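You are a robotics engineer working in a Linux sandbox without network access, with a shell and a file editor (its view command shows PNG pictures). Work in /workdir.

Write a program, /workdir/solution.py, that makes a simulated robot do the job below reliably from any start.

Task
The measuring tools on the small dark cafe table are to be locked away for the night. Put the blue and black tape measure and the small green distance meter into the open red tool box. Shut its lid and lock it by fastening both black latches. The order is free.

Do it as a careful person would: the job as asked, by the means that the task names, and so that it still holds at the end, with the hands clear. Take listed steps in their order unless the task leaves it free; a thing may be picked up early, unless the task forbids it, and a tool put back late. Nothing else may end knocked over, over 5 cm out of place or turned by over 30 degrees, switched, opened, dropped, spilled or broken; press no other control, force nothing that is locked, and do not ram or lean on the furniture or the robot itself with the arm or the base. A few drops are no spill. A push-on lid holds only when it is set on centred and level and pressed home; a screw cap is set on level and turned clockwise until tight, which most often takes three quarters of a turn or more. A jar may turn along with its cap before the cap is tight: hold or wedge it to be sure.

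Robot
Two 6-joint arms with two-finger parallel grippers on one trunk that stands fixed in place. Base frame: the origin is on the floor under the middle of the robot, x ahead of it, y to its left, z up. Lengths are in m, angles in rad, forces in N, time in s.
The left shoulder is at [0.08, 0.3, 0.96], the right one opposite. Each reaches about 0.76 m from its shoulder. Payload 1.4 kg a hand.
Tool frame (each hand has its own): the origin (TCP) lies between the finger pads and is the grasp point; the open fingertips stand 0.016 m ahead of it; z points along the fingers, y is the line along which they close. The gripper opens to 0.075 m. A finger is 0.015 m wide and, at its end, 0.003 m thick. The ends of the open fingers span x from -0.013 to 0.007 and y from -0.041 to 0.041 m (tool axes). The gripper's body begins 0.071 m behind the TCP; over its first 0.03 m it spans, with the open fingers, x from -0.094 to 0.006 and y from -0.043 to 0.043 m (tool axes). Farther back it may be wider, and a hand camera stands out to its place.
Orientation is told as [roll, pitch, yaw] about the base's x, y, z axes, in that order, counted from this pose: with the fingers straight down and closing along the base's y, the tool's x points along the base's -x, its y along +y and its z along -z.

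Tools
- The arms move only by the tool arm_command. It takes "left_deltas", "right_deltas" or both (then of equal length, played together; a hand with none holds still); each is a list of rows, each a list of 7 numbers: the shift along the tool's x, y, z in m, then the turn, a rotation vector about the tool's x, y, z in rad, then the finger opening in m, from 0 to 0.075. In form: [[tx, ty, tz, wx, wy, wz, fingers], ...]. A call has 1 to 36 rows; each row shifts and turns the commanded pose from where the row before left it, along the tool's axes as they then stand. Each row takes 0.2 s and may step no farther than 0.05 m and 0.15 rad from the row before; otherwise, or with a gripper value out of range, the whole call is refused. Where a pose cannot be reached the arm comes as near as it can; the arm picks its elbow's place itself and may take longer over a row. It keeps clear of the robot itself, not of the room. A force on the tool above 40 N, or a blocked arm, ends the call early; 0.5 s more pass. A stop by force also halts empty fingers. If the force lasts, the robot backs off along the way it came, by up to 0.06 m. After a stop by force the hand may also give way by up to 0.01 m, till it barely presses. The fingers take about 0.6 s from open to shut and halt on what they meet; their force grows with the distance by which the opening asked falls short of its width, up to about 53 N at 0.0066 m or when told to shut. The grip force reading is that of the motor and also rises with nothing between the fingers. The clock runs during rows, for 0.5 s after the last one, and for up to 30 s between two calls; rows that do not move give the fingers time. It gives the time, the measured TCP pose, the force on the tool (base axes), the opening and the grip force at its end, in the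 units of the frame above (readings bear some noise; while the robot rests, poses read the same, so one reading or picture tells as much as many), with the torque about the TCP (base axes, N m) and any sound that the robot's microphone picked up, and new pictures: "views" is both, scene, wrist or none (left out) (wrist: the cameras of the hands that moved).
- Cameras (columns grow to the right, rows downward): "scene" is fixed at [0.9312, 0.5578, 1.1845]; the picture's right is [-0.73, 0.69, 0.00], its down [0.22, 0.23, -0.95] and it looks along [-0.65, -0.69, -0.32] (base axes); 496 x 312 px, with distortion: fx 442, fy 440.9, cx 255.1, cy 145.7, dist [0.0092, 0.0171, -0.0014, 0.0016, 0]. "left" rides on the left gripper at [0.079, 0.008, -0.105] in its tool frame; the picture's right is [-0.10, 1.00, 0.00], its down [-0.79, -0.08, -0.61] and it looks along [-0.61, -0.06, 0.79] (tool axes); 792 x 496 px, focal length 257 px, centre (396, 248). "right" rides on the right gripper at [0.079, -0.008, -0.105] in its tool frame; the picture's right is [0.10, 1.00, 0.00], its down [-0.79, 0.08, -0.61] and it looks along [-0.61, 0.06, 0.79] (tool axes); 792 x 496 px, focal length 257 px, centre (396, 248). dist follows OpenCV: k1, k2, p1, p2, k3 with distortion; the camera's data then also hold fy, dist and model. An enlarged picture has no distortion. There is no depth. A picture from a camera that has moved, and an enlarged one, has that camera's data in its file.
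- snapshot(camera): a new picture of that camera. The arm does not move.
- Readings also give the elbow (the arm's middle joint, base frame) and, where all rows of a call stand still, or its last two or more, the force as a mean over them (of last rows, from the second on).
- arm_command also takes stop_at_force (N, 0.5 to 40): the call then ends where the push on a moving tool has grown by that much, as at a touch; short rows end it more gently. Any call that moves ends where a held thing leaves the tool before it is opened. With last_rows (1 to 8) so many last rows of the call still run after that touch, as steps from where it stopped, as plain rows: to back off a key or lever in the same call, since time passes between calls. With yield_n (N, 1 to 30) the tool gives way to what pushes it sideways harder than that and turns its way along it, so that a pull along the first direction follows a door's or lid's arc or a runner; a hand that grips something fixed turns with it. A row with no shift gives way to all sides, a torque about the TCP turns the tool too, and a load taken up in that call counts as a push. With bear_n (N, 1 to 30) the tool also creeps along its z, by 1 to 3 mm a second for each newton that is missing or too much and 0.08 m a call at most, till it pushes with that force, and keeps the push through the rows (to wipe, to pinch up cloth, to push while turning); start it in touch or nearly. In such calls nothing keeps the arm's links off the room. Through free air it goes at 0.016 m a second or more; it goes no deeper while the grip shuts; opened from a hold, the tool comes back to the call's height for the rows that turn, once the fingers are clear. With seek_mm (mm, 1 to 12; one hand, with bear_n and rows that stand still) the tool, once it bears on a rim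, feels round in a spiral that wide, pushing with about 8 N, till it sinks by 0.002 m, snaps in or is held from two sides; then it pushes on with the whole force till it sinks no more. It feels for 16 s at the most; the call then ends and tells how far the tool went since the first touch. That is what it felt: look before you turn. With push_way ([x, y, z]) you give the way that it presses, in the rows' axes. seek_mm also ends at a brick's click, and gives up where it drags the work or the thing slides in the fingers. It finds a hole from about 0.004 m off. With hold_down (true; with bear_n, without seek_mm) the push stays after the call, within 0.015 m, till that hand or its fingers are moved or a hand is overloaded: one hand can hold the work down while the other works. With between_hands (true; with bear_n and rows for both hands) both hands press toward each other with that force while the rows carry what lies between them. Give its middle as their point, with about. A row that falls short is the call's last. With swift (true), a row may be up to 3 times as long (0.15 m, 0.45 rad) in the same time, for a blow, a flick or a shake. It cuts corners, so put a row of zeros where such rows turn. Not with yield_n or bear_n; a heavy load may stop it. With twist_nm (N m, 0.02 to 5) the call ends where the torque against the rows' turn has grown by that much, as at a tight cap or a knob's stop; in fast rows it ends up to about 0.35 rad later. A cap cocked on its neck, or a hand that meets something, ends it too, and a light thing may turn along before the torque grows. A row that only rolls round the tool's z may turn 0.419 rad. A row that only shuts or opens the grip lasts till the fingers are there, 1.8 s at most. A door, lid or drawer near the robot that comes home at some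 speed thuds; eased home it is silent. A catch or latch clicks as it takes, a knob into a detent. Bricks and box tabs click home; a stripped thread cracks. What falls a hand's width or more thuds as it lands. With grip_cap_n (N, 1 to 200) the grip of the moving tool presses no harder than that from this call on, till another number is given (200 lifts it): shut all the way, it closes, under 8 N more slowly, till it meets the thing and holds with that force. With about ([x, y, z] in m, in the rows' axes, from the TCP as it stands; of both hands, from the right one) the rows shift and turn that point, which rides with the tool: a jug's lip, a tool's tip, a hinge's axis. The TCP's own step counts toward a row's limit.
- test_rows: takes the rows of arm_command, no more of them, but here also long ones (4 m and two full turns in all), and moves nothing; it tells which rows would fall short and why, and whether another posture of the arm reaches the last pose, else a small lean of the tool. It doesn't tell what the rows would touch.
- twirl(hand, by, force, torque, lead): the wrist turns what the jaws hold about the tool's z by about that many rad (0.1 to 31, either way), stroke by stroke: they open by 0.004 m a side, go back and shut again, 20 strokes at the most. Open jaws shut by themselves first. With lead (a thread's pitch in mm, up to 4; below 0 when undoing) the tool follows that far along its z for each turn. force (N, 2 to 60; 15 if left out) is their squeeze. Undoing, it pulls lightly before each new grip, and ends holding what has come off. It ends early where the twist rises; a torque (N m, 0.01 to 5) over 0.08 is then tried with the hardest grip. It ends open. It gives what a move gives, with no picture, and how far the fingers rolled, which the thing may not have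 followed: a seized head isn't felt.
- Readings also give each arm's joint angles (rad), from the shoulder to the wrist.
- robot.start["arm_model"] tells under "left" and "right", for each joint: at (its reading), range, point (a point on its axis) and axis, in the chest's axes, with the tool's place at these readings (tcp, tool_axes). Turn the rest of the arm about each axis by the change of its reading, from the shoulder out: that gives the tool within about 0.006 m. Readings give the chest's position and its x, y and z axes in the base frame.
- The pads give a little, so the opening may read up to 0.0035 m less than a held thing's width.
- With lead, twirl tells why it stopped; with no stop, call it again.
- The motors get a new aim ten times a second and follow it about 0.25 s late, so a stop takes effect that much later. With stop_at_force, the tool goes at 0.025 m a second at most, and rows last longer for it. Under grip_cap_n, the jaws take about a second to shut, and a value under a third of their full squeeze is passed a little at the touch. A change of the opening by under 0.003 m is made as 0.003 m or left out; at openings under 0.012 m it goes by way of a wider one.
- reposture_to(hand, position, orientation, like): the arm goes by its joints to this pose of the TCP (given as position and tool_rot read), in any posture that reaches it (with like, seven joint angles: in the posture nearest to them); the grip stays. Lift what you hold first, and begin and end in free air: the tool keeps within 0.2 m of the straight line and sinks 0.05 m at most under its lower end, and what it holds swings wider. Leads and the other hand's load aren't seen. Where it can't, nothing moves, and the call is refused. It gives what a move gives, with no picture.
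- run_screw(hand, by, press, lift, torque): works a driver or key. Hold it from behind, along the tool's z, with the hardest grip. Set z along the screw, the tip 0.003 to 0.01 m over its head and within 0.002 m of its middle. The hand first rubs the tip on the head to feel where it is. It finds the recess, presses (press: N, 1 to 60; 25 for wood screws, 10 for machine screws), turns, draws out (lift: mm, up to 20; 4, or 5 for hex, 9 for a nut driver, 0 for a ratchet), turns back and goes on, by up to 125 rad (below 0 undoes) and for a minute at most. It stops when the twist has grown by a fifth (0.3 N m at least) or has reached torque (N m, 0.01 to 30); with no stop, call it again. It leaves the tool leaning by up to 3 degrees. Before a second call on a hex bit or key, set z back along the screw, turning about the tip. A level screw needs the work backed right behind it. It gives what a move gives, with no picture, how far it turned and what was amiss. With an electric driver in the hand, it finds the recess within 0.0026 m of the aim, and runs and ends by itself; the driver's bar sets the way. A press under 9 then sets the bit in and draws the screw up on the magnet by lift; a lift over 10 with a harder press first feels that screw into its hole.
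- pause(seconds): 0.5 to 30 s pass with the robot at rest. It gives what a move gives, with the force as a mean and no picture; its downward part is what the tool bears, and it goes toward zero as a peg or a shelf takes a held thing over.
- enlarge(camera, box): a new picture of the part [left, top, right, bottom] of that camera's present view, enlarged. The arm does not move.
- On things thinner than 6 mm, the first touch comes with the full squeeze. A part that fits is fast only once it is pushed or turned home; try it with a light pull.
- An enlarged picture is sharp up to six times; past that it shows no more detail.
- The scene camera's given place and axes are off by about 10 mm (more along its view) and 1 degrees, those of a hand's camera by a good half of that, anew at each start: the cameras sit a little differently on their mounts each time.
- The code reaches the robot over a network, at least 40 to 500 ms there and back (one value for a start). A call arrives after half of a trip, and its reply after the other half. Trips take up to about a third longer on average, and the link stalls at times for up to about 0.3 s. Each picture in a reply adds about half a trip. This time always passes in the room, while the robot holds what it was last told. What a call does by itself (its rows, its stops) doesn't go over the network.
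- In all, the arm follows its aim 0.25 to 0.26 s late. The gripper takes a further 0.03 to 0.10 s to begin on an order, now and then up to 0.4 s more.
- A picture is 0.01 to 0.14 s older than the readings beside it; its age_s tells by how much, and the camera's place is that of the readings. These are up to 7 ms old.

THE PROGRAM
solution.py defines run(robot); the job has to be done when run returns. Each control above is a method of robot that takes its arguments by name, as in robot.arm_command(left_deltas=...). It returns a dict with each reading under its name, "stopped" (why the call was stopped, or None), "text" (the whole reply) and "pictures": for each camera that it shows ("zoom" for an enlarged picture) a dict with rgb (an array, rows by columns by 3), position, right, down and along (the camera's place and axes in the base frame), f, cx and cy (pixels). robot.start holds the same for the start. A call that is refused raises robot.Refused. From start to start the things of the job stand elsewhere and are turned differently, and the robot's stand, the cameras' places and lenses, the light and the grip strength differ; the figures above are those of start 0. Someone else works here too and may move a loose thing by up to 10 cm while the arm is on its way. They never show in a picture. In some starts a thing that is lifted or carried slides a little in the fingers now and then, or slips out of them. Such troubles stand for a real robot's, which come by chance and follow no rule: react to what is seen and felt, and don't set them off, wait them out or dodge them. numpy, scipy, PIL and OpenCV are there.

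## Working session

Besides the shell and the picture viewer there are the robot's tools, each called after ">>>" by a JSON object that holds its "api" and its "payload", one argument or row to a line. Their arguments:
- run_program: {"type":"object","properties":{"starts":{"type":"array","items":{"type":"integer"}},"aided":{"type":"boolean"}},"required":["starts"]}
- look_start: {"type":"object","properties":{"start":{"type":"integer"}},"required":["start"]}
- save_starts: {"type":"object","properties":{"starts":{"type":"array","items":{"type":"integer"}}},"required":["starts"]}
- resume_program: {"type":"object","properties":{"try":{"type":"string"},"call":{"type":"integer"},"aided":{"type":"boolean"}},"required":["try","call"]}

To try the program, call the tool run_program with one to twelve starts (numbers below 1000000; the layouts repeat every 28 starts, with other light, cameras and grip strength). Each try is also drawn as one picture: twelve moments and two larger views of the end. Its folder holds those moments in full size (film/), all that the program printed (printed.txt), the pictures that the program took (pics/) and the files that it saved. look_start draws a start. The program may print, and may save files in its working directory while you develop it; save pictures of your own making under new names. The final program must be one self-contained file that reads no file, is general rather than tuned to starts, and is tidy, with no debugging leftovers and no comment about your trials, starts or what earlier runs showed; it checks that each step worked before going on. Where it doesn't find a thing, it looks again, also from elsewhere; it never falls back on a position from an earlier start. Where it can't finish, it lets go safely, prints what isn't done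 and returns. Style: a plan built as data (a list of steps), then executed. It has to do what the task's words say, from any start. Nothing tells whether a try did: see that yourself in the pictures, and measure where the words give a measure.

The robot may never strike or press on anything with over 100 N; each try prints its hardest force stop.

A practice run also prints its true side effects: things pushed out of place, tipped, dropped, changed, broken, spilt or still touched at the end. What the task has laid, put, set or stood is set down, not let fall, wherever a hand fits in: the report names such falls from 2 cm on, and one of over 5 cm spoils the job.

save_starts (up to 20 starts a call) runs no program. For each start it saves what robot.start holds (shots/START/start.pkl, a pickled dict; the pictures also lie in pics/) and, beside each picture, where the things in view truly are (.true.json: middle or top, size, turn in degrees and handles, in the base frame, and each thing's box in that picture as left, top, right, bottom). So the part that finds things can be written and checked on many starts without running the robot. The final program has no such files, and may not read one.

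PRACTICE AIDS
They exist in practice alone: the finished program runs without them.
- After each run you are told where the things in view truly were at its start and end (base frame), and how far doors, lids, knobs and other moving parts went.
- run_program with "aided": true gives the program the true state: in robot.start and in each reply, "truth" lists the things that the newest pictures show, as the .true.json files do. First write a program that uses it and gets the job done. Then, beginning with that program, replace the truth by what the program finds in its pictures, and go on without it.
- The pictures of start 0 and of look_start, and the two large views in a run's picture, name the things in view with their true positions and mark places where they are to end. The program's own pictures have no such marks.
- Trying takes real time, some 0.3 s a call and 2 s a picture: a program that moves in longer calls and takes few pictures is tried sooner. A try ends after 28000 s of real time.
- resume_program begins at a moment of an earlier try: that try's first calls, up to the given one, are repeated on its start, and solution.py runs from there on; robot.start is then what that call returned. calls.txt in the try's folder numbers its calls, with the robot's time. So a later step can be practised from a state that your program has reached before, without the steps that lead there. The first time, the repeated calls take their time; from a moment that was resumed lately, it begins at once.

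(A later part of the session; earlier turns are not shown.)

```bash
cd /workdir; cat src/b_solid.py src/d_plan.py
```

```text
# ---------------------------------------------------------------- shapes of the things

class Solid:
    """A convex body, for drawing its outline and for finding what it hides."""

    def __init__(self, points):
        hull = ConvexHull(points)
        self.corners = hull.points[hull.vertices]
        self.planes = np.unique(hull.equations.round(7), axis=0)
        self.facets = hull.equations
        edges = [(np.delete(corners, k), (f, g)) for f, corners in enumerate(hull.simplices)
                 for k, g in enumerate(hull.neighbors[f]) if f < g]
        self.ends = hull.points[np.array([ends for ends, _ in edges])]
        self.sides = np.array([sides for _, sides in edges])

    def outline(self, eye, spacing):
        """Points on the outline as seen from the eye, with their outward directions."""
        facing = self.facets[:, :3] @ eye + self.facets[:, 3] > 0
        ends = self.ends[facing[self.sides[:, 0]] != facing[self.sides[:, 1]]]
        if not len(ends):
            return np.zeros((0, 3)), np.zeros((0, 3))
        run = ends[:, 1] - ends[:, 0]
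        outward = unit(np.cross(run, ends[:, 0] - eye))
        outward *= np.sign(outward @ (eye - self.corners.mean(0)))[:, None]
        lengths = np.linalg.norm(run, axis=1)
        marks = np.arange(spacing / 2, lengths.sum(), spacing)
        k = np.searchsorted(np.cumsum(lengths), marks)
        share = (np.cumsum(lengths)[k] - marks) / lengths[k]
        return ends[k, 0] + share[:, None] * run[k], outward[k]

    def entry(self, eye, rays):
        """At what multiple of each ray it enters the body; infinite where it misses."""
        speed = rays @ self.planes[:, :3].T
        speed = np.where(np.abs(speed) < 1e-12, 1e-12, speed)
        reach = -(self.planes[:, :3] @ eye + self.planes[:, 3]) / speed
        enters = np.where(speed < 0, reach, -np.inf).max(1)
        leaves = np.where(speed > 0, reach, np.inf).min(1)
        return np.where((leaves > enters) & (leaves > 0), enters, np.inf)


def rounded_block(low, high, radius):
    low, high = np.asarray(low, float), np.asarray(high, float)
    eighth = unit([(a, b, c) for a in range(4) for b in range(4) for c in range(4) if a + b + c == 3])
    signs = np.array([(a, b, c) for a in (-1, 1) for b in (-1, 1) for c in (-1, 1)])
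    points = signs[:, None] * ((high - low) / 2 - radius + radius * eighth)
    return Solid(points.reshape(-1, 3) + (low + high) / 2)


def plain_block(low, high):
    return Solid(block_points(low, high, 1.0))


def wheel(radius, near, far):
    """Points on a cylinder whose axis runs along y."""
    angles = np.linspace(0, 2 * np.pi, 24, endpoint=False)
    return np.array([(radius * np.cos(a), y, radius * np.sin(a)) for a in angles for y in (near, far)])


# The box's frame lies in the middle of its foot; x points out of its front, z up.
BOX_HALF, BOX_HEIGHT, WALL, LID_THICK = 0.12, 0.15, 0.006, 0.049
HINGE = np.array([-BOX_HALF, 0, 0.151])
LATCH_OPEN, LATCH_LENGTH = 1.4, 0.045
BOX_BODY = Solid([(sx * a, sy * b, z) for sx in (-1, 1) for sy in (-1, 1) for z in (0, BOX_HEIGHT)
                  for a, b in ((BOX_HALF, BOX_HALF - 0.005), (BOX_HALF - 0.005, BOX_HALF))])
LID_SPAN = (0, -BOX_HALF, 0.001), (2 * BOX_HALF, BOX_HALF, LID_THICK)
LID_BODY, LID_BLOCK = rounded_block(*LID_SPAN, 0.008), plain_block(*LID_SPAN)
LATCH_SPAN = (-0.006, -0.017, -0.004), (0.007, 0.017, LATCH_LENGTH)
LATCH_BODY = plain_block(*LATCH_SPAN)


def lid_frame(angle):
    """The lid in the box's frame: x runs from the hinge to its free edge, z out of its top."""
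    return pose(HINGE, about(Y, -np.asarray(angle)))


def latch_frame(side, angle):
    """A latch in the box's frame: z runs from its pivot to its tip, x away from the box."""
    return pose((0.125, side * 0.072, 0.128), about(Y, angle))


def wall_spans(thickness):
    inner, outer = BOX_HALF - WALL, BOX_HALF - WALL + thickness
    return ([((s * inner, -outer, 0), (s * outer, outer, BOX_HEIGHT)) for s in (-1, 1)]
            + [((-outer, s * inner, 0), (outer, s * outer, BOX_HEIGHT)) for s in (-1, 1)])


WALL_BODIES = [plain_block(*span) for span in wall_spans(WALL)]


class Thing:
    """A thing to be packed: its shape, where its colour shows, and where it is known to be.

    Its frame lies in its middle, with x along its length and z up as it stands. Each patch is
    (solid, coloured or not, outward direction, distance of its plane from the middle).
    """

    def __init__(self, name, colour, half, knob, body, coloured, patches, rests):
        self.name, self.colour, self.half, self.knob = name, colour, np.array(half), knob
        self.body, self.coloured, self.patches, self.rests = body, coloured, patches, rests
        self.least_area = 1200 if coloured else 330
        self.hull, self.pose = plain_block(-self.half, self.half), None

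    def resting(self, floor, rest, x, y, heading):
        """Its poses when it lies on a level floor on one of its sides."""
        height = floor + np.abs(rest[2]) @ self.half
        return pose(np.stack(np.broadcast_arrays(x, y, height), -1), about(Z, heading) @ rest)

    def layers(self, eye):
        """Its solids from back to front as seen from the eye, and whether each is coloured."""
        behind = [patch[:2] for patch in self.patches if eye @ patch[2] <= patch[3] and patch[1]]
        before = [patch[:2] for patch in self.patches if eye @ patch[2] > patch[3]]
        return behind + [(self.body, self.coloured)] + before


def tape_measure():
    """A dark case that stands on edge, with a labelled blue disc on each side and a blue button."""
    foot = [(x, y, -0.0335) for x in (-0.034, 0.034) for y in (-0.014, 0.014)]
    case = Solid(np.vstack([wheel(0.034, -0.013, 0.013), wheel(0.032, -0.016, 0.016), foot]))
    patches = []
    for s in (-1, 1):
        patches.append((Solid(wheel(0.0275, s * 0.016, s * 0.0175)), True, s * Y, 0.012))
        label = plain_block((-0.014, s * 0.017, -0.008), (0.014, s * 0.0175, 0.008))
        patches.append((label, False, s * Y, 0.04))
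    shoulder = pose((0.022, 0, 0.028), about(Y, 0.45) @ about(X, np.pi / 2))
    patches.append((Solid(carry(shoulder, wheel(0.009, -0.001, 0.001))), True, shoulder[:3, 1], 0.015))
    return Thing('tape measure', 'blue', (0.036, 0.0175, 0.0335), 0.0, case, False, patches,
                 [np.eye(3), about(X, np.pi / 2), about(X, -np.pi / 2)])


def distance_meter():
    """A green block with a display, a label and a key on its top."""
    half = np.array([0.0575, 0.025, 0.014])
    patches = [(plain_block((x0, -width, 0.0139), (x1, width, top)), False, Z, 0.014)
               for x0, x1, width, top in ((-0.0425, -0.018, 0.02, 0.0141), (0.0255, 0.0365, 0.015, 0.0141),
                                          (0.004, 0.025, 0.0095, 0.023))]
    return Thing('distance meter', 'green', half, 0.01, rounded_block(-half, half, 0.008), True, patches,
                 [np.eye(3), about(X, np.pi), about(X, np.pi / 2), about(X, -np.pi / 2)])


# ---------------------------------------------------------------- planning of motions

JOINT_REACH = np.array([0.4, 0.4, 0.3, 0.2, 0.15, 0.08])
OPEN_AIR = 0.04
AT_REST = np.array([-0.55, -0.15, 1.95, 1.3, np.pi / 2, 0.0])
Grasp = namedtuple('Grasp', 'cost hand pitch opening posture hold')
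Setting = namedtuple('Setting', 'cost posture place')
Transfer = namedtuple('Transfer', 'cost packing grasp packer')
PITCHES, GOOD_PITCH = np.arange(-0.6, 1.21, 0.15), 0.35


class Stuck(Exception):
    """A step can't go on as planned."""


def other_hand(hand):
    return HANDS[1 - HANDS.index(hand)]


def room_obstacles(world):
    """The table, the space beside and behind the box where other things stand, and the trunk."""
    box, base = world.box(), np.eye(4)
    return [block(box, (-0.6, -0.8, -0.2), (0.6, 0.6, 0.0), 0.02),
            block(box, (0.1, -0.8, 0), (0.6, -0.26, 0.05)),
            block(box, (-0.4, -0.8, 0), (0.1, -0.23, 0.17)),
            block(box, (-0.7, 0.17, 0), (-0.21, 0.8, 0.9)),
            block(base, (-0.12, -0.43, 0.77), (0.15, 0.43, 0.845)),
            block(base, (-0.12, -0.36, 0.845), (0.125, 0.36, 1.02))]


def arm_obstacles(world, hand, q):
    arm = world.arm(hand)
    links, elbow, wrist = arm.links(q), arm.points[2], arm.points[3]
    return [block(arm.forward(q), (-0.095, -0.062, -0.2), (0.11, 0.062, 0.016)),
            block(links[3], arm.wrist - (0.11, 0.04, 0.1), arm.wrist + 0.04),
            block(links[2], np.minimum(elbow, wrist) - 0.04, np.maximum(elbow, wrist) + 0.04)]


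def lid_obstacles(world, angle, give=0.0):
    frame = world.box() @ lid_frame(angle)
    return [block(frame, LID_SPAN[0], np.add(LID_SPAN[1], (0.005, 0, 0)), give),
            block(frame, (0.1, -0.07, LID_THICK), (0.14, 0.07, LID_THICK + 0.035))]


def latch_obstacles(world, sides=(-1, 1)):
    return [block(world.box() @ latch_frame(side, world.latches[side]), *LATCH_SPAN) for side in sides]


def box_obstacles(world, hollow):
    """The box without its lid: solid from outside, or with thick walls from inside."""
    box = world.box()
    if not hollow:
        return [block(box, (-BOX_HALF, -BOX_HALF, 0), (BOX_HALF, BOX_HALF, BOX_HEIGHT))]
    return ([block(box, *span, 0.006) for span in wall_spans(0.03)]
            + [block(box, (-BOX_HALF, -BOX_HALF, -0.1), (BOX_HALF, BOX_HALF, WALL), 0.03)])


def thing_obstacle(thing, give=0.006):
    return block(thing.pose, -thing.half, thing.half + (0, 0, thing.knob), give)


def obstacles_for(world, hand, other_posture, hollow=False, without=None):
    """All that one arm has to keep clear of."""
    return (room_obstacles(world) + arm_obstacles(world, other_hand(hand), other_posture)
            + box_obstacles(world, hollow) + lid_obstacles(world, world.lid) + latch_obstacles(world)
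            + [thing_obstacle(t) for t in world.things if t is not without and t.pose is not None
               and (hollow or not world.is_packed(t))])


def way_out(body, obstacles, q, way, length, clear=OPEN_AIR):
    """Postures that lead from a tight place along a way, dodging, till the hand is in the clear."""
    path, drift = [np.array(q)], np.zeros(6)
    usual = np.repeat([0.003, 0.03], 3)
    for step in range(int(length / 0.01) + 8):
        here = body.arm.forward(path[-1])
        if step * 0.01 >= length and body.gaps(path[-1], obstacles).min() > clear:
            break

        def postures(x):
            shift = 0.01 * way + x[:, :3] - np.outer(x[:, :3] @ way, way)
            return body.arm.solve(pose(here[:3, 3] + shift, turn(x[:, 3:]) @ here[:3, :3]))

        def cost(x):
            ahead = postures(x)
            return (body.crowding(ahead, obstacles) + (np.abs(ahead - path[-1]).max(1) > 0.25)
                    + 0.004 * (((x - 0.5 * drift) / usual) ** 2).sum(1))

        drift = search(cost, 0.5 * drift, usual, 5, 36)[1]
        ahead = postures(drift[None])[0]
        if body.arm.slack(ahead) <= 0:
            break
        path.append(ahead)


def curve(controls, count):
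    t, k = np.linspace(0, 1, count)[:, None], np.arange(5)
    return (np.array([1, 4, 6, 4, 1]) * t ** k * (1 - t) ** (4 - k)) @ controls


def way_between(body, obstacles, first, last):
    """Postures on a smooth way through the open air between two postures."""
    limits = body.arm.room() + (0.1, -0.1)
    limits = np.array([np.min([limits[:, 0], first, last], 0), np.max([limits[:, 1], first, last], 0)]).T

    def ways(x, count):
        ends = [np.broadcast_to(q, (len(x), 1, 6)) for q in (first, last)]
        return curve(np.concatenate([ends[0], x.reshape(-1, 3, 6).clip(*limits.T), ends[1]], 1), count)

    def cost(x):
        path = ways(x, 18)[:, 1:-1]
        gaps = body.gaps(path.reshape(-1, 6), obstacles).min(1).reshape(len(x), -1)
        length = np.linalg.norm(np.diff(ways(x, 18), axis=1) * JOINT_REACH, axis=2).sum(1)
        return length + 400 * (np.maximum(OPEN_AIR + 0.005 - gaps, 0) ** 2).sum(1)

    straight = np.linspace(first, last, 5)[1:4].ravel()
    wanted = min(OPEN_AIR, body.gaps([first, last], obstacles).min()) - 0.002
    best = (-1.0, None)
    for spread in (0, 0.25, 0.4, 0.6):
        controls = search(cost, straight, np.full(18, spread), 16, 48)[1] if spread else straight
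        path = ways(controls[None], 80)[0]
        best = max(best, (body.gaps(path, obstacles).min(), path), key=lambda b: b[0])
        if best[0] > wanted * (0.7 if spread else 1):
            break
    if best[0] < min(0.012, wanted):
        raise Stuck('no free way for the arm')
    return best[1]


def sight_gap(obstacles, eyes, point):
    """How closely the lines of sight from some eyes to a point pass the obstacles."""
    line = point + np.linspace(0.1, 1, 12)[:, None, None] * (eyes - point)
    points = np.vstack([line.reshape(-1, 3).T, np.ones(line.size // 3)])
    return np.min([distance_to(obstacle, points).reshape(12, -1).min(0) for obstacle in obstacles], 0)


def plan_look(world, hand, obstacles, now, target, wish):
    """A posture in open air from which a hand's camera has a clear view of a point and the box."""
    arm, lens = world.arm(hand), world.lenses[hand]
    body = Body(arm, WIDE)
    corners = carry(world.box(), BOX_BODY.corners)
    blinds = box_obstacles(world, True) + lid_obstacles(world, world.lid) + latch_obstacles(world)

    def off_view(eyes, points, border):
        ahead = carry(inverse(eyes), points)
        u, v = np.moveaxis(lens.pixels(ahead) - lens.centre, -1, 0) / lens.focal
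        beyond = np.max([np.abs(u) - 1.5, -0.93 - v, v + 0.13 - 0.9 * np.maximum(np.abs(u) - 0.5, 0)], 0)
        return np.clip(beyond / border + 1, 0, 3) + 3 * (ahead[..., 2] < 0.05)

    def cost(q):
        eyes = arm.forward(q) @ world.mounts[hand]
        costs = (off_view(eyes, [target], 0.3)[:, 0] + np.minimum(off_view(eyes, corners, 0.1), 1).mean(1)
                 + 2 * np.clip(1 - sight_gap(blinds, eyes[:, :3, 3], target) / 0.015, 0, 2)
                 + 0.5 * np.linalg.norm((q - now) * JOINT_REACH, axis=1) + wish(q, eyes[:, :3, 3]))
        hopeful = costs < 4
        costs[hopeful] += 12 * body.crowding(q[hopeful], obstacles, 0.011)
        return costs + 100 * ~hopeful

    return explore(cost, (-0.4, -0.5, 0.6, -0.8, 0.7, -1.9), (1.4, 1.2, 2.3, 1.45, 2.4, 1.9))[1]


def level_frame(thing):
    """A frame in a thing's middle with z up and y across it, and its half sizes in that frame."""
    up = np.argmax(np.abs(thing.pose[2, :3]))
    across = min((k for k in range(3) if k != up), key=lambda k: thing.half[k])
    z = np.eye(3)[up] * np.sign(thing.pose[2, up])
    axes = np.c_[np.cross(np.eye(3)[across], z), np.eye(3)[across], z]
    return pose((0, 0, 0), axes), np.abs(axes.T) @ thing.half


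def grip_frames(half, flip, pitch, lean=0.0, along=0.0):
    """The tool in a thing's level frame, with the pads on its two sides."""
    height = max(0.004, 0.021 - half[2])
    position = np.stack(np.broadcast_arrays(along, 0 * pitch, height), -1)
    return pose(position, about(Z, flip) @ about(X, lean) @ FINGERS_DOWN @ about(Y, pitch))


def load_points(thing, hold):
    return carry(hold, block_points(-thing.half, thing.half, 0.014))


def plan_grasps(world, hand, thing, obstacles, pitches):
    """For each pitch of the fingers along a thing, the best way for a hand to take it."""
    arm, (level, half) = world.arm(hand), level_frame(thing)
    opening = min(WIDE, 2 * half[1] + 0.026)
    body = Body(arm, opening)
    shifts = (-0.02,) if thing.knob and abs(level[2, 2]) < 0.5 else (-0.3, 0, 0.3) * half[:1]
    most_lean = 0.5 if half[2] > half[1] else 0.25
    flip, lean, along = (g.ravel() for g in np.meshgrid((0, np.pi), np.linspace(-1, 1, 11) * most_lean, shifts))
    along = along * (level[0, 0] or 1)
    grasps = []
    for pitch in pitches:
        tools = thing.pose @ level @ grip_frames(half, flip, np.full(len(flip), pitch), lean, along)
        postures = arm.solve(shifted(tools, np.outer(np.abs(np.sin(lean)) * opening * 0.4, Z)
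                                     * (half[2] < half[1])))
        costs = (body.crowding(postures, obstacles) + 0.12 * (lean / most_lean) ** 2
                 + 0.2 * (along / half[0]) ** 2 + 0.05 * pitch ** 2)
        k = np.argmin(costs)
        hold = inverse(level @ grip_frames(half, flip[k], np.array(pitch), 0.0, along[k]))
        grasps.append(Grasp(costs[k], hand, pitch, opening, postures[k], hold))
    return grasps


def plan_setting(world, hand, thing, hold, obstacles, floor, corners, most_tilt, wish):
    """The best place to set a held thing down, between two corners on a floor in the box's frame."""
    arm, (level, half) = world.arm(hand), level_frame(thing)
    body = Body(arm, min(WIDE, 2 * half[1] + 0.014), load_points(thing, hold))

    def places(x):
        axes = about(Z, x[:, 2]) @ about(X, x[:, 3]) @ about(Y, x[:, 4])
        height = floor + np.abs(axes[:, 2]) @ half
        return world.box() @ pose(np.c_[x[:, :2], height], axes) @ inverse(level)

    def cost(x):
        return (body.crowding(arm.solve(places(x) @ inverse(hold)), obstacles)
                + 0.3 * x[:, 3] ** 2 + 2 * x[:, 4] ** 2)

    limits = np.array([np.pi, most_tilt, min(most_tilt, 0.15)])
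    best = explore(lambda x: cost(x) + wish(places(x)), np.r_[corners[0], -limits], np.r_[corners[1], limits])[1]
    place = places(best[None])[0]
    return Setting(cost(best[None])[0], arm.solve(place @ inverse(hold)), place)


def plan_packing(world, hand, thing, hold, toward=(0, 0)):
    """Where in the box to set a held thing down, if it may be toward one of the corners."""
    half = level_frame(thing)[1]
    pull = 6 * world.box()[:3, :2] @ toward
    return plan_setting(world, hand, thing, hold, obstacles_for(world, hand, AT_REST, True, thing), WALL,
                        ((-0.09, -0.09), (0.09, 0.09)), 0.28 if half[2] > half[1] else 0.42,
                        lambda places: -(places[:, :3, 3] - world.box()[:3, 3]) @ pull)


@contextmanager
def supposing(thing, place):
    before, thing.pose = thing.pose, place
    try:
        yield
    finally:
        thing.pose = before


def plan_sharing(world, hand, thing, hold, later):
    """Where in the box to set a held thing down, so that room is left for a later thing."""
    with supposing(thing, None):
        transfer = plan_transfer(world, later)
    packer = transfer.packer or transfer.grasp.hand
    later_hold = good_hold(later) if transfer.packer else transfer.grasp.hold
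    options = []
    for corner in ((1, 1), (1, -1), (-1, 1), (-1, -1)):
        setting = plan_packing(world, hand, thing, hold, corner)
        with supposing(thing, setting.place):
            total = setting.cost + plan_packing(world, packer, later, later_hold).cost
        options.append(setting._replace(cost=total + transfer.cost - transfer.packing))
    return min(options, key=lambda setting: setting.cost)


def good_hold(thing):
    level, half = level_frame(thing)
    return inverse(level @ grip_frames(half, 0.0, np.array(GOOD_PITCH)))


def plan_staging(world, hand, thing, hold, packer):
    """Where on the table to set a held thing down, so that the packer can take it well from there."""
    arm, (level, half) = world.arm(packer), level_frame(thing)
    body = Body(arm, min(WIDE, 2 * half[1] + 0.026))
    obstacles = obstacles_for(world, packer, AT_REST, without=thing)
    grips = [level @ grip_frames(half, flip, np.array(GOOD_PITCH)) for flip in (0, np.pi)]

    def next_grasp(places):
        return np.min([body.crowding(arm.solve(places @ grip), obstacles) for grip in grips], 0)

    return plan_setting(world, hand, thing, hold, obstacles_for(world, hand, AT_REST, without=thing), 0.0,
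                        ((0.2, -0.13), (0.3, 0.07)), 0.06, next_grasp)


def plan_transfer(world, thing):
    """The best way to get a thing into the box: at once, or by way of a better place on the table."""
    grasps, options = [], []
    for hand in HANDS:
        obstacles = obstacles_for(world, hand, AT_REST, without=thing)
        grasps += plan_grasps(world, hand, thing, obstacles, PITCHES)
    grasps.sort(key=lambda grasp: grasp.cost)
    for grasp in grasps:
        if grasp.cost + 0.1 < min([1.5] + [option.cost for option in options]) and -0.2 < grasp.pitch < 0.7:
            packing = plan_packing(world, grasp.hand, thing, grasp.hold).cost
            options.append(Transfer(grasp.cost + packing, packing, grasp, None))
    if all(option.cost > 0.6 for option in options):
        packing, packer = min((plan_packing(world, hand, thing, good_hold(thing)).cost, hand) for hand in HANDS)
        for grasp in grasps[:3]:
            staging = plan_staging(world, grasp.hand, thing, grasp.hold, packer).cost
            options.append(Transfer(grasp.cost + staging + packing + 0.15, packing, grasp, packer))
    return min(options, key=lambda option: option.cost)


def first_to_pack(world, things):
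    """Which of two loose things to pack first."""
    def cost(thing, later):
        transfer = plan_transfer(world, thing)
        hold = good_hold(thing) if transfer.packer else transfer.grasp.hold
        sharing = plan_sharing(world, transfer.packer or transfer.grasp.hand, thing, hold, later)
        return transfer.cost - transfer.packing + sharing.cost
    return min((things, things[::-1]), key=lambda order: cost(*order))[0]


def plan_stroke(body, tools_at, stations, low, high, wish):
    """The best of a family of strokes, as a function from a station's numbers to the posture there.

    tools_at(x, *numbers) gives the tool's poses; each station is (numbers, obstacles).
    """
    def cost(x):
        total, before = wish(x), None
        for numbers, obstacles in stations:
            q, hopeful = body.arm.solve(tools_at(x, *numbers)), total < 40
            total[hopeful] += body.crowding(q[hopeful], obstacles) + 0.2 * np.exp(-body.arm.slack(q[hopeful]).clip(0) / 0.08)
            total[~hopeful] += 50 + 50 * np.maximum(-body.arm.slack(q[~hopeful]), 0)
            if before is not None:
                total += 0.05 * ((q - before) ** 2).sum(1)
            before = q
        return total

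    least, best = explore(cost, low, high)
    if least > 5:
        raise Stuck('no room for the stroke')
    return lambda *numbers: tools_at(best[None], *numbers)[0]


def fixed_obstacles(world, hand, other_posture, height):
    """The room, the other arm, and the box up to a height, which the fingertips may touch."""
    return (room_obstacles(world) + arm_obstacles(world, other_hand(hand), other_posture)
            + [block(world.box(), (-BOX_HALF, -BOX_HALF, 0), (BOX_HALF, BOX_HALF, height), 0.03)])


def plan_lowering(world, hand, other_posture):
    """The stroke that lowers the lid between the open fingers, which stand astride its side edge."""
    first = max(world.lid, 0.3)

    def tools_at(x, angle, out=0.0):
        flip, reach, tilt, twist = x[:, 0] > 0, x[:, 1], x[:, 2], x[:, 3]
        yaw = x[:, 4] + (x[:, 5] - x[:, 4]) * angle / first
        axes = about(Z, yaw) @ about(X, tilt) @ about(Y, twist) @ about(X, np.pi / 2) @ about(Z, np.pi * flip)
        lower_tip = np.c_[reach, np.full(len(x), BOX_HALF - 0.02 + out), np.zeros(len(x))]
        centre = lower_tip + axes[:, :, 1] * (WIDE * (0.5 - flip))[:, None] - axes[:, :, 2] * FINGERTIP
        return world.box() @ lid_frame(angle) @ pose(centre, axes)

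    fixed = fixed_obstacles(world, hand, other_posture, BOX_HEIGHT) + latch_obstacles(world)
    stations = [((first - 0.05, 0.075), fixed + lid_obstacles(world, first))]
    stations += [((angle,), fixed + lid_obstacles(world, angle + 0.04, 0.025))
                 for angle in np.linspace(first - 0.05, 0.03, 4)]
    stations.append(((0.03, 0.07), fixed + lid_obstacles(world, 0.0, 0.025)))
    return plan_stroke(Body(world.arm(hand), WIDE), tools_at, stations,
                       (-1, 0.17, 0.05, -0.15, -0.6, -0.6), (1, 0.215, 0.3, 0.15, 0.6, 0.6),
                       lambda x: 2 * (x[:, 2] - 0.2) ** 2 + x[:, 3] ** 2 - 4 * x[:, 1]
                       + 0.2 * (x[:, 4:] ** 2).sum(1))


def plan_bearing(world, hand, other_posture):
    """The stroke that sets the shut fingertips on the lid's top, behind its handle."""
    def tools_at(x, height):
        axes = about(X, x[:, 3]) @ about(Y, x[:, 4]) @ about(Z, x[:, 2]) @ FINGERS_DOWN
        tip = np.c_[x[:, :2], np.full(len(x), LID_THICK + height)]
        return world.box() @ lid_frame(0.0) @ pose(tip - axes[:, :, 2] * FINGERTIP, axes)

    obstacles = (fixed_obstacles(world, hand, other_posture, BOX_HEIGHT) + latch_obstacles(world)
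                 + lid_obstacles(world, 0.0, 0.03))
    return plan_stroke(Body(world.arm(hand), 0.0), tools_at, [((height,), obstacles) for height in (0.05, -0.005)],
                       (0.04, -0.02, -np.pi, -0.6, -0.5), (0.08, 0.05, np.pi, 0.6, 0.2),
                       lambda x: 0.5 * x[:, 3] ** 2 + (x[:, 4] + 0.3) ** 2 + 20 * x[:, 1] ** 2)


def plan_latching(world, hand, other_posture, side):
    """The stroke that swings a latch up, with the shut fingertips against its outer face."""
    def tools_at(x, angle, out=0.0):
        share = min(max(angle / LATCH_OPEN, 0), 1)
        heading, slope = (share * x[:, 1:3] + (1 - share) * x[:, 3:5]).T
        axes = about(Z, heading) @ about(Y, -np.pi / 2 - slope) @ about(Z, x[:, 0])
        latch = latch_frame(side, angle)
        bulk = np.abs(latch[:3, 0] @ axes)[:, :2] @ (0.0075, 0.003)
        tip = spot(latch, (0.004, 0, 0.036 - 0.009 * share)) + np.outer(bulk, latch[:3, 0]) + out * X
        return world.box() @ pose(tip - axes[:, :, 2] * FINGERTIP, axes)

    obstacles = (fixed_obstacles(world, hand, other_posture, HINGE[2] + LID_THICK)
                 + latch_obstacles(world, [-side]))
    stations = [(numbers, obstacles) for numbers in ((1.8, 0.06), (1.8,), (0.9,), (0.0,), (0.0, 0.06))]
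    return plan_stroke(Body(world.arm(hand), 0.0), tools_at, stations,
                       (-np.pi, -0.9, -0.2, -0.6, -0.2), (np.pi, 0.9, 0.45, 0.6, 0.6),
                       lambda x: x[:, 1:] ** 2 @ (0.2, 0.3, 1.0, 0.6) + 0.05 * np.cos(x[:, 0]) ** 2)
```

```bash
cd /workdir; cat src/c_sight.py
```

```text
# ---------------------------------------------------------------- pictures

HANDS = ('left', 'right')
NEAR = 0.01


def colour_maps(rgb):
    """How surely each pixel is red, green or blue (0 to 1), and its plain redness."""
    r, g, b = cv2.GaussianBlur(rgb.astype(np.float32), (0, 0), 0.7).transpose(2, 0, 1)
    red = (r - np.maximum(g, b) - 1.5 * np.maximum(g - b, 0)) / (r + 25)
    green = (g - np.maximum(r, b)) / (g + 25)
    blue = (b - np.maximum(r, g)) / (b + 25)
    return {'red': np.clip((red - 0.17) / 0.15, 0, 1), 'green': np.clip((green - 0.04) / 0.1, 0, 1),
            'blue': np.clip((blue - 0.07) / 0.14, 0, 1), 'redness': r - (g + b) / 2}


def sample(image, pixels):
    pixels = pixels.astype(np.float32)
    return cv2.remap(image, pixels[..., 0], pixels[..., 1], cv2.INTER_LINEAR,
                     borderMode=cv2.BORDER_REPLICATE)


class Lens:
    """A pinhole camera with a picture of a given size; points are in its own frame."""

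    def __init__(self, focal, centre, shape):
        self.focal, self.centre, self.shape = focal, np.array(centre, float), tuple(shape)
        self.matrix = np.array([[focal, 0, centre[0]], [0, focal, centre[1]], [0, 0, 1]])

    def smaller(self, factor):
        return Lens(self.focal / factor, (self.centre + 0.5) / factor - 0.5,
                    [size // factor for size in self.shape])

    def pixels(self, points):
        return points[..., :2] / np.maximum(points[..., 2:], NEAR) * self.focal + self.centre

    def rays(self, pixels):
        flat = (np.asarray(pixels, float) - self.centre) / self.focal
        return np.concatenate([flat, np.ones(flat.shape[:-1] + (1,))], -1)

    def holds(self, pixels, border=0):
        return ((pixels >= border) & (pixels <= np.array(self.shape[::-1]) - 1 - border)).all(-1)

    def canvas(self):
        return np.zeros(self.shape, np.uint8)

    def paint(self, canvas, solid, frame, value=1):
        points = carry(frame, solid.corners)
        if points[:, 2].min() < NEAR:
            a, b = carry(frame, solid.ends[:, 0]), carry(frame, solid.ends[:, 1])
            cut = (a[:, 2] < NEAR) != (b[:, 2] < NEAR)
            a, b = a[cut], b[cut]
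            points = np.vstack([points[points[:, 2] >= NEAR],
                                a + (b - a) * ((NEAR - a[:, 2]) / (b[:, 2] - a[:, 2]))[:, None]])
        if len(points) > 2:
            outline = cv2.convexHull((self.pixels(points) * 16).astype(np.int32))
            cv2.fillConvexPoly(canvas, outline, int(value), shift=4)

    def paint_balls(self, canvas, centres, radii):
        coarse, distances = self.smaller(4), np.linalg.norm(centres, axis=1)
        ahead = (centres[:, 2] > 0) & (distances > radii)
        if ahead.any():
            rays = unit(coarse.rays(np.mgrid[:coarse.shape[1], :coarse.shape[0]].T)).astype(np.float32)
            cones = centres[ahead] / np.sqrt(distances[ahead] ** 2 - radii[ahead] ** 2)[:, None]
            hit = ((rays @ cones.T.astype(np.float32)).max(-1) > 1).astype(np.uint8)
            canvas |= cv2.resize(hit, self.shape[::-1], interpolation=cv2.INTER_NEAREST)


class Picture:
    """One picture, free of distortion, with the arms' readings that go with it."""

    def __init__(self, camera, data, joints, openings):
        self.camera, self.joints, self.openings = camera, joints, openings
        self.rgb = np.ascontiguousarray(data['rgb'])
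        self.lens = Lens(data['f'], (data['cx'] - 0.5, data['cy'] - 0.5), self.rgb.shape[:2])
        if data.get('dist') is not None:
            bent = self.lens.matrix.copy()
            bent[1, 1] = data.get('fy', data['f'])
            self.rgb = cv2.undistort(self.rgb, bent, np.array(data['dist']), None, self.lens.matrix)
        axes = Rotation.from_matrix(np.c_[data['right'], data['down'], data['along']]).as_matrix()
        self.told = pose(data['position'], axes)
        self.maps = colour_maps(self.rgb)
        self.eye = None

    def red_edges(self, pixels, outward, reach):
        """How far along each outward direction the red ends, and whether it does."""
        steps = np.arange(-reach - 5, reach + 5.1, 0.5)
        line = pixels[:, None] + outward[:, None] * steps[:, None]
        drop = ndimage.correlate1d(sample(self.maps['red'], line), np.r_[[1] * 8, 0, [-1] * 8] / 8, 1,
                                   mode='nearest') * (np.abs(steps) <= reach)
        rows, best = np.arange(len(pixels)), np.argmax(drop - 0.3 * np.abs(steps) / reach, 1)
        round_it = (best[:, None] + np.arange(-7, 6)).clip(1, len(steps) - 2)
        redness = sample(self.maps['redness'], line)
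        fall = np.maximum(redness[rows[:, None], round_it - 1] - redness[rows[:, None], round_it + 1], 0)
        fall = np.maximum(fall - 0.4 * fall.max(1, keepdims=True), 0) + 1e-6
        return (fall * steps[round_it]).sum(1) / fall.sum(1), drop[rows, best] > 0.6

    def contrast(self):
        level = np.log(cv2.GaussianBlur(self.rgb.astype(np.float32), (0, 0), 0.8) + 20)
        return np.sqrt((cv2.Sobel(level, -1, 1, 0) ** 2 + cv2.Sobel(level, -1, 0, 1) ** 2).sum(2))


class CloseUp:
    """A small square picture of one colour, against which poses of a thing are tried."""

    def __init__(self, lens, eye, colour, shown):
        self.lens, self.eye, self.colour, self.shown = lens, eye, colour * shown, shown
        self.worth = ((1 - 2 * colour) * shown).astype(np.float32)

    def drawn(self, thing, place):
        seen, canvas = inverse(self.eye) @ place, self.lens.canvas()
        for solid, coloured in thing.layers(inverse(seen)[:3, 3]):
            self.lens.paint(canvas, solid, seen, coloured)
        return canvas

    def costs(self, thing, places):
        return np.array([cv2.sumElems(self.worth * self.drawn(thing, place))[0] for place in places])

    def agreement(self, thing, place):
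        """The overlap of the drawn colour with the seen, and how much of it shows, in square mm."""
        canvas = self.drawn(thing, place) * self.shown
        near = cv2.dilate(canvas, np.ones((15, 15), np.uint8))
        both = (canvas * self.colour).sum()
        grain = np.linalg.norm(place[:3, 3] - self.eye[:3, 3]) / self.lens.focal * 1000
        return 2 * both / max(canvas.sum() + (near * self.colour).sum(), 1), canvas.sum() * grain ** 2


# A finger's outline as its hand's camera sees it: x, thickness and z in the tool frame.
FINGER_OUTLINE = np.array([
    (11.7, 19.6, -58.9), (8.1, 21.8, -50.8), (6.4, 17.5, -35.5), (7.1, 10.9, -22.0),
    (6.4, 7.0, -10.5), (5.0, 4.5, 9.6), (7.0, 1.0, 14.5), (3.5, -0.3, 14.9), (-5.9, 0.1, 15.6),
    (-20.6, 0.2, -2.0), (-41.0, 1.3, -26.6)]) / 1000


def mount_error(pictures, mount):
    """How a hand's camera sits off its told mount, from its own open fingers; None if unclear."""
    lens, contrast = pictures[0].lens, np.median([p.contrast() for p in pictures], 0)
    x, thick, z = FINGER_OUTLINE.T
    corners = np.array([np.c_[x, side * (WIDE / 2 + thick), z] for side in (-1, 1)])
    runs = np.diff(corners, axis=1)
    points = np.concatenate([corners[:, :-1] + t * runs for t in (0.17, 0.5, 0.83)]).reshape(-1, 3)
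    runs = np.concatenate([runs] * 3).reshape(-1, 3)
    shifts = np.mgrid[-14:15, -14:15, -14:15:2].reshape(3, -1).T / 1000
    soft = cv2.GaussianBlur(np.minimum(contrast, 0.8), (0, 0), 1.0)
    fit = sample(soft, lens.pixels(carry(inverse(mount), points) - shifts[:, None])).mean(1)
    error = np.r_[shifts[np.argmax(fit - 160 * (shifts ** 2).sum(1))], 0, 0, 0]
    usual = np.repeat([0.017, 0.027], 3)

    def seen(six, where=points):
        return lens.pixels(carry(inverse(mount @ nudge(six)), where))

    for reach in (4, 2.5):
        pixels = seen(error)
        across = unit(seen(error, points + 0.01 * runs) - pixels)[:, ::-1] * (1, -1)
        steps = np.arange(-reach, reach + 0.1, 0.25)
        line = sample(contrast, pixels[:, None] + across[:, None] * steps[:, None])
        best = np.argmax(np.minimum(line, 1.5) * (1 - 0.3 * np.abs(steps) / reach) + 0.01 * line, 1)
        found = (line[np.arange(len(best)), best] > 0.25) & (np.abs(steps[best]) < reach)
        edges = pixels + across * steps[best][:, None]
        result = least_squares(
            lambda z: np.r_[((seen(z * usual) - edges) * across).sum(1) * found / 0.7, z],
            error / usual, loss='cauchy')
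        error = result.x * usual
    return error if (found & (np.abs(result.fun[:-6]) < 1.5)).mean() > 0.6 else None


# ---------------------------------------------------------------- what is known of the scene

BOX, LID, SCENE, PLAY = slice(0, 4), 4, slice(5, 11), slice(11, 17)
ARM = {'left': slice(17, 29), 'right': slice(29, 41)}
MOUNT = {'left': slice(41, 47), 'right': slice(47, 53)}
Fit = namedtuple('Fit', 'share state spread')
NO_FIT = Fit(0.0, None, None)
# The part of the table, in the box's frame, on which the things are looked for.
TABLE_X, TABLE_Y = (-0.15, 0.38), (-0.27, 0.17)


class World:
    """A Kalman filter over the box, its lid and the errors of both arms and all three cameras.

    The red box is the landmark: each picture of its outline corrects all of these together.
    """

    def __init__(self, start):
        self.chains = {h: Chain(start['arm_model'][h], np.array(start['chest position'])) for h in HANDS}
        self.state, doubt = np.zeros(53), np.zeros(53)
        doubt[BOX], doubt[LID] = (0.04, 0.04, 0.03, 0.15), 0.1
        doubt[SCENE] = (0.008, 0.008, 0.014, 0.014, 0.014, 0.014)
        for hand in HANDS:
            doubt[ARM[hand]] = (0.012, 0.012, 0.012, 0.012, 0.012, 0.004,
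                                0.02, 0.02, 0.02, 0.05, 0.025, 0.025)
            doubt[MOUNT[hand]] = (0.005, 0.005, 0.005, 0.007, 0.007, 0.007)
        self.spread = np.diag(doubt ** 2)
        self.latches = {-1: LATCH_OPEN, 1: LATCH_OPEN}
        self.things = [tape_measure(), distance_meter()]
        self.portraits = {hand: [] for hand in HANDS}
        own = [picture for picture in self.pictures(start) if picture.camera in HANDS]
        self.lenses = {picture.camera: picture.lens for picture in own}
        self.mounts = {picture.camera: self.told_mount(picture) for picture in own}

    def box(self, state=None):
        state = self.state if state is None else state
        return pose(state[..., :3], about(Z, state[..., 3]))

    @property
    def lid(self):
        return self.state[LID]

    def arm(self, hand, state=None):
        state = self.state if state is None else state
        return TrueChain(self.chains[hand], state[..., ARM[hand]])

    def pictures(self, reply):
        joints = {h: np.array(reply[h + '_joint angles'])[self.chains[h].used] for h in HANDS}
        openings = {h: reply[h + '_opening'] for h in HANDS}
        return [Picture(camera, data, joints, openings) for camera, data in reply['pictures'].items()]

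    def told_mount(self, picture):
        return inverse(self.chains[picture.camera].forward(picture.joints[picture.camera])) @ picture.told

    def mount(self, picture, state):
        return self.told_mount(picture) @ nudge(state[..., MOUNT[picture.camera]])

    def eye(self, picture, state):
        """Where the picture's camera truly was."""
        if picture.camera not in HANDS:
            return picture.told @ nudge(state[..., SCENE])
        tool = self.arm(picture.camera, state).forward(picture.joints[picture.camera])
        return tool @ nudge(state[..., PLAY]) @ self.mount(picture, state)

    def robot_mask(self, picture, lens, eye, depth=np.inf):
        """The pixels that the robot covers nearer than depth, for a lens at the picture's eye."""
        mask, back = lens.canvas(), inverse(eye)
        for hand in HANDS:
            arm, q, opening = self.arm(hand), picture.joints[hand], picture.openings[hand]
            body = Body(arm, opening, upper_arm=True)
            centres = carry(back, body.placed(q))
            shown = np.linalg.norm(centres, axis=1) < depth
            if hand == picture.camera:
                shown &= body.link < 5
                margin = 0.002 + 1.2 * math.sqrt(np.diag(self.spread)[MOUNT[hand]][:3].max())
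                tool = back @ picture.eye @ inverse(self.mount(picture, self.state))
                parts = [np.vstack(finger_corners(opening, side)) for side in (-1, 1)]
                parts.append(block_points((-0.094, -0.062, -0.085), (0.008, 0.062, -0.056), 1.0))
                for part in parts:
                    grown = part[:, None] + margin * np.vstack([np.eye(3), -np.eye(3)])
                    lens.paint(mask, Solid(grown.reshape(-1, 3)), tool)
            lens.paint_balls(mask, centres[shown], body.radii[shown] + 0.012)
        return mask

    def red_parts(self, state):
        return [(BOX_BODY, np.eye(4)), (LID_BODY, lid_frame(state[LID]))]

    def red_fit(self, picture, mask, factor):
        """A cost for states: minus the pixels of red, less those of other colours, in the box."""
        lens = picture.lens.smaller(factor)
        worth = 0.6 * (1 - picture.maps['red']) * (mask == 0) - picture.maps['red']
        worth = cv2.resize(worth, lens.shape[::-1], interpolation=cv2.INTER_AREA)

        def cost(states):
            costs = []
            for state, seen in zip(states, inverse(self.eye(picture, states)) @ self.box(states)):
                canvas = lens.canvas()
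                for solid, frame in self.red_parts(state):
                    lens.paint(canvas, solid, seen @ frame)
                costs.append(cv2.sumElems(worth * canvas)[0])
            return np.array(costs)
        return cost

    def find_box(self, picture):
        """Find the open box anywhere in a picture, and tell whether its outline fitted."""
        picture.eye = self.eye(picture, self.state)
        fit = self.red_fit(picture, self.robot_mask(picture, picture.lens, picture.eye), 3)
        patches = cv2.morphologyEx((picture.maps['red'] > 0.5).astype(np.uint8), cv2.MORPH_CLOSE,
                                   np.ones((7, 7), np.uint8))
        _, _, sizes, middles = cv2.connectedComponentsWithStats(patches)

        def states(samples):
            return np.c_[samples, np.tile(self.state[LID + 1:], (len(samples), 1))]

        def cost(samples):
            turned_away = np.cos(samples[:, 3] - np.arctan2(samples[:, 1], samples[:, 0])) > 0.2
            return fit(states(samples)) + 2000 * (samples[:, LID] - 1.4) ** 2 + 500 * turned_away

        found = []
        for k in 1 + np.argsort(-sizes[1:, 4])[:2]:
            distance = picture.lens.focal * math.sqrt(0.1 / sizes[k, 4])
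            foot = spot(picture.eye, picture.lens.rays(middles[k]) * distance) - 0.17 * Z
            if distance < 2.0:
                found += [search(cost, np.r_[foot, heading, 1.4], (0.06, 0.06, 0.04, 0.3, 0.05), 10, 48)
                          for heading in np.linspace(0.5, 1.5, 7) * np.pi]
        found = [search(cost, guess, (0.02, 0.02, 0.015, 0.08, 0.04), 12)
                 for _, guess in sorted(found, key=lambda f: f[0])[:3]]
        fits = [self.fit_outline(picture, states(guess[None])[0], self.spread) for _, guess in found]
        return self.adopt(picture, max(fits, key=lambda fit: fit.share, default=NO_FIT))

    def outline_marks(self, picture, mask, state):
        """Points of the box's outline that the picture can show: on which part, where, which way."""
        seen = inverse(self.eye(picture, state)) @ self.box(state)
        parts = self.red_parts(state)
        others = [(LATCH_BODY, latch_frame(*latch)) for latch in self.latches.items()]
        others += [(thing.body, inverse(self.box(state)) @ thing.pose) for thing in self.things
                   if thing.pose is not None and not self.is_packed(thing)]
        marks = []
        for k, (solid, frame) in enumerate(parts):
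            points, outward = solid.outline(inverse(seen @ frame)[:3, 3], 0.008)
            ahead = carry(seen @ frame, points)
            pixels = picture.lens.pixels(ahead)
            shown = (ahead[:, 2] > 0.03) & picture.lens.holds(pixels, 5)
            shown[shown] = mask[tuple(pixels[shown, ::-1].astype(int).T)] == 0
            for other, other_frame in [parts[1 - k]] + others:
                eye = inverse(seen @ other_frame)[:3, 3]
                for step in (0.006, -0.003):
                    rays = carry(inverse(other_frame) @ frame, points + step * outward) - eye
                    shown &= np.isinf(other.entry(eye, rays))
            across = unit((outward @ (seen @ frame)[:3, :3].T)[:, :2])
            marks.append((np.full(shown.sum(), k), points[shown], across[shown]))
        return [np.concatenate(column) for column in zip(*marks)]

    def mark_pixels(self, picture, states, part, points):
        seen = inverse(self.eye(picture, states)) @ self.box(states)
        on_lid = carry(seen @ lid_frame(states[:, LID]), points)
        return picture.lens.pixels(np.where(part[:, None] == 1, on_lid, carry(seen, points)))

    def fit_outline(self, picture, before, spread):
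        """A state, corrected by the box's outline in a picture."""
        picture.eye = self.eye(picture, before)
        depth = np.linalg.norm(spot(self.box(before), 0.2 * Z) - picture.eye[:3, 3])
        mask = self.robot_mask(picture, picture.lens, picture.eye, depth + 0.05)
        spread = spread.copy()
        spread[PLAY, PLAY] = np.diag(np.repeat([0.0015, 0.004], 3) ** 2)
        steps = np.vstack([np.zeros(len(before)), 1e-6 * np.eye(len(before))])
        state = before + self.rough_step(picture, mask, before + steps, spread)
        for reach in (14, 8, 5, 3, 3):
            part, points, across = self.outline_marks(picture, mask, state)
            if len(part) < 25:
                return NO_FIT
            pixels = self.mark_pixels(picture, state + steps, part, points)
            slopes = ((pixels[1:] - pixels[0]) * across).sum(2).T / 1e-6
            misses, found = picture.red_edges(pixels[0], across, reach)
            misses, left = misses + slopes @ (state - before), np.zeros(len(part))
            for _ in range(5):
                weights = found / (1 + (left / max(0.6, reach / 5)) ** 2) / max(1.0, reach / 4) ** 2
                after = np.linalg.solve(np.eye(len(state)) + spread @ (slopes.T * weights) @ slopes, spread)
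                step = after @ slopes.T @ (weights * misses)
                left = misses - slopes @ step
            state = before + step
        surprise = step @ np.linalg.solve(spread, step)
        picture.note = (len(part), (found & (np.abs(left) < 1.2)).mean(), surprise)
        share = ((found & (np.abs(left) < 1.2)).sum() - 6) / len(part)
        return Fit(share * (surprise < 40), state, (after + after.T) / 2)

    def adopt(self, picture, fit):
        if fit.share < 0.53:
            return False
        picture.eye = self.eye(picture, fit.state)
        self.state, self.spread = fit.state, fit.spread
        self.state[PLAY], self.spread[PLAY], self.spread[:, PLAY] = 0, 0, 0
        return True

    def rough_step(self, picture, mask, states, spread):
        """The change of the first state that best covers the red, where the doubt is wide."""
        seen = inverse(self.eye(picture, states)) @ self.box(states)
        slopes = np.c_[six_of(inverse(seen[0]) @ seen[1:]), states[1:, LID] - states[0, LID]].T / 1e-6
        doubt = slopes @ spread @ slopes.T
        if np.diag(doubt)[3:].max() < 0.012 ** 2 and np.diag(doubt)[:3].max() < 0.005 ** 2:
            return 0.0
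        gain = spread @ slopes.T @ np.linalg.solve(doubt, np.linalg.cholesky(doubt))
        fit = self.red_fit(picture, mask, 4)
        return gain @ search(lambda z: fit(states[0] + z @ gain.T) + 3 * (z ** 2).sum(1),
                             np.zeros(7), np.full(7, 1.3), 16)[1]

    def unsettle(self, shift, lid_angle=None):
        """Allow that the box was pushed by about so much, and that the lid is now near an angle."""
        self.spread[BOX, BOX] += np.diag([shift, shift, 0, 4 * shift]) ** 2
        if lid_angle is not None:
            self.state[LID], self.spread[LID], self.spread[:, LID] = lid_angle, 0, 0
            self.spread[LID, LID] = 0.1 ** 2

    def learn(self, picture):
        """Take in a picture; where the box isn't as expected, allow that it was moved."""
        hand = picture.camera
        if hand in HANDS and picture.openings[hand] > WIDE - 0.001 and len(self.portraits[hand]) < 4:
            self.portraits[hand].append(picture)
            if len(self.portraits[hand]) in (1, 4):
                self.learn_mount(hand)
        fit = self.fit_outline(picture, self.state, self.spread)
        if fit.share < 0.7 and fit is not NO_FIT:
            spread = self.spread.copy()
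            spread[:LID + 1, :LID + 1] += np.diag([0.04, 0.04, 0, 0.2, 0.3]) ** 2
            moved = self.fit_outline(picture, self.state, spread)
            fit = moved if moved.share > fit.share + 0.15 else fit
        return self.adopt(picture, fit)

    def learn_mount(self, hand):
        pictures, where = self.portraits[hand], MOUNT[hand]
        error = mount_error(pictures, self.told_mount(pictures[0]))
        if error is not None:
            noise = np.repeat([0.0015, 0.008], 3) * (2 if len(pictures) == 1 else 1)
            gain = self.spread[:, where] @ np.linalg.inv(self.spread[where, where] + np.diag(noise ** 2))
            self.state = self.state + gain @ (error - self.state[where])
            self.spread = self.spread - gain @ self.spread[where]

    def close_up(self, picture, thing, point, span, grain):
        """The thing's colour round a point, square on; its lens, its eye, and what isn't hidden."""
        ahead = point - picture.eye[:3, 3]
        depth, size = np.linalg.norm(ahead), int(span / grain)
        across = unit(np.cross(picture.eye[:3, 1], ahead))
        eye = pose(picture.eye[:3, 3], np.c_[across, np.cross(ahead / depth, across), ahead / depth])
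        lens = Lens(depth / grain, ((size - 1) / 2,) * 2, (size, size))
        rays = lens.rays(np.mgrid[:size, :size].T.reshape(-1, 2)) @ eye[:3, :3].T
        local = rays @ picture.eye[:3, :3]
        pixels = picture.lens.pixels(local)
        shown = picture.lens.holds(pixels, 2) & (local[:, 2] > NEAR)
        solids = [(wall, self.box()) for wall in WALL_BODIES]
        solids.append((LID_BLOCK, self.box() @ lid_frame(self.lid)))
        solids += [(LATCH_BODY, self.box() @ latch_frame(*latch)) for latch in self.latches.items()]
        solids += [(other.hull, other.pose) for other in self.things
                   if other is not thing and other.pose is not None]
        for solid, frame in solids:
            shown &= solid.entry(spot(inverse(frame), eye[:3, 3]), rays @ frame[:3, :3]) > depth
        shown = shown.reshape(size, size) & (self.robot_mask(picture, lens, eye, depth) == 0)
        colour = sample(picture.maps[thing.colour], pixels.reshape(size, size, 2))
        return CloseUp(lens, eye, colour, shown)

    def confirm(self, thing, picture):
        """Refine a thing's pose near where it was: True if it is there, False if not, None if hidden."""
        view = self.close_up(picture, thing, thing.pose[:3, 3], 2 * thing.half[0] + 0.06, 0.0007)
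        if view.agreement(thing, thing.pose)[1] < thing.least_area / 3:
            return None

        def places(x):
            return pose(thing.pose[:3, 3] + x * (1, 1, 0), about(Z, x[:, 2]) @ thing.pose[:3, :3])

        usual = np.array([0.005, 0.005, 0.08])
        best = search(lambda x: view.costs(thing, places(x)) + 6 * ((x / usual) ** 2).sum(1),
                      np.zeros(3), 1.3 * usual, 12, 36)[1]
        place = places(best[None])[0]
        overlap, area = view.agreement(thing, place)
        picture.note = (overlap, area)
        if overlap < (0.7 if area > 2 * thing.least_area else 0.5) or area < thing.least_area / 3:
            return False
        thing.pose = place
        return True

    def colour_spots(self, thing, picture):
        """Places on the table or in the box where the picture shows the thing's colour."""
        patches = cv2.morphologyEx((picture.maps[thing.colour] > 0.5).astype(np.uint8),
                                   cv2.MORPH_CLOSE, np.ones((5, 5), np.uint8))
        _, _, sizes, middles = cv2.connectedComponentsWithStats(patches)
        eye, box, spots = picture.eye, self.box(), []
        for k in 1 + np.argsort(-sizes[1:, 4]):
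            ray = eye[:3, :3] @ picture.lens.rays(middles[k])
            depth = (box[2, 3] + thing.half[2] - eye[2, 3]) / min(ray[2], -1e-6)
            point = eye[:3, 3] + depth * ray
            x, y, _ = spot(inverse(box), point)
            area = sizes[k, 4] * (1000 * depth / picture.lens.focal) ** 2
            if (TABLE_X[0] < x < TABLE_X[1] + 0.05 and TABLE_Y[0] < y < TABLE_Y[1] + 0.05 and area > 60
                    and all(np.linalg.norm(point - other) > 0.03 for other in spots)):
                spots.append(point)
        return spots[:4]

    def discover(self, thing, picture):
        """Search a picture for a thing, in any way that it may lie."""
        found = []
        for point in self.colour_spots(thing, picture):
            view = self.close_up(picture, thing, point, 2 * thing.half[0] + 0.09, 0.0012)
            inside = np.abs(spot(inverse(self.box()), point)[:2]).max() < BOX_HALF
            for rest in thing.rests:
                def cost(x):
                    return view.costs(thing, thing.resting(self.state[2] + WALL * inside, rest, *x.T))

                tries = [search(cost, np.r_[point[:2], heading], (0.012, 0.012, 0.4), 7, 30)
                         for heading in np.arange(6) * np.pi / 3]
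                worth, best = search(cost, min(tries, key=lambda t: t[0])[1], (0.003, 0.003, 0.1), 8, 30)
                place = thing.resting(self.state[2] + WALL * inside, rest, *best)
                overlap, area = view.agreement(thing, place)
                picture.note = (overlap, area)
                upright = rest is thing.rests[0]
                if overlap > (0.7 if upright else 0.8) and area > (thing.least_area if upright else 1000):
                    found.append((worth * (1.15 if upright else 1), place))
                    if overlap > 0.85:
                        break
        if found:
            thing.pose = min(found, key=lambda f: f[0])[1]
        return bool(found)

    def is_packed(self, thing):
        if thing.pose is None:
            return False
        x, y, z = spot(inverse(self.box()), thing.pose[:3, 3])
        return max(abs(x), abs(y)) < BOX_HALF and z < BOX_HEIGHT - 0.04
```

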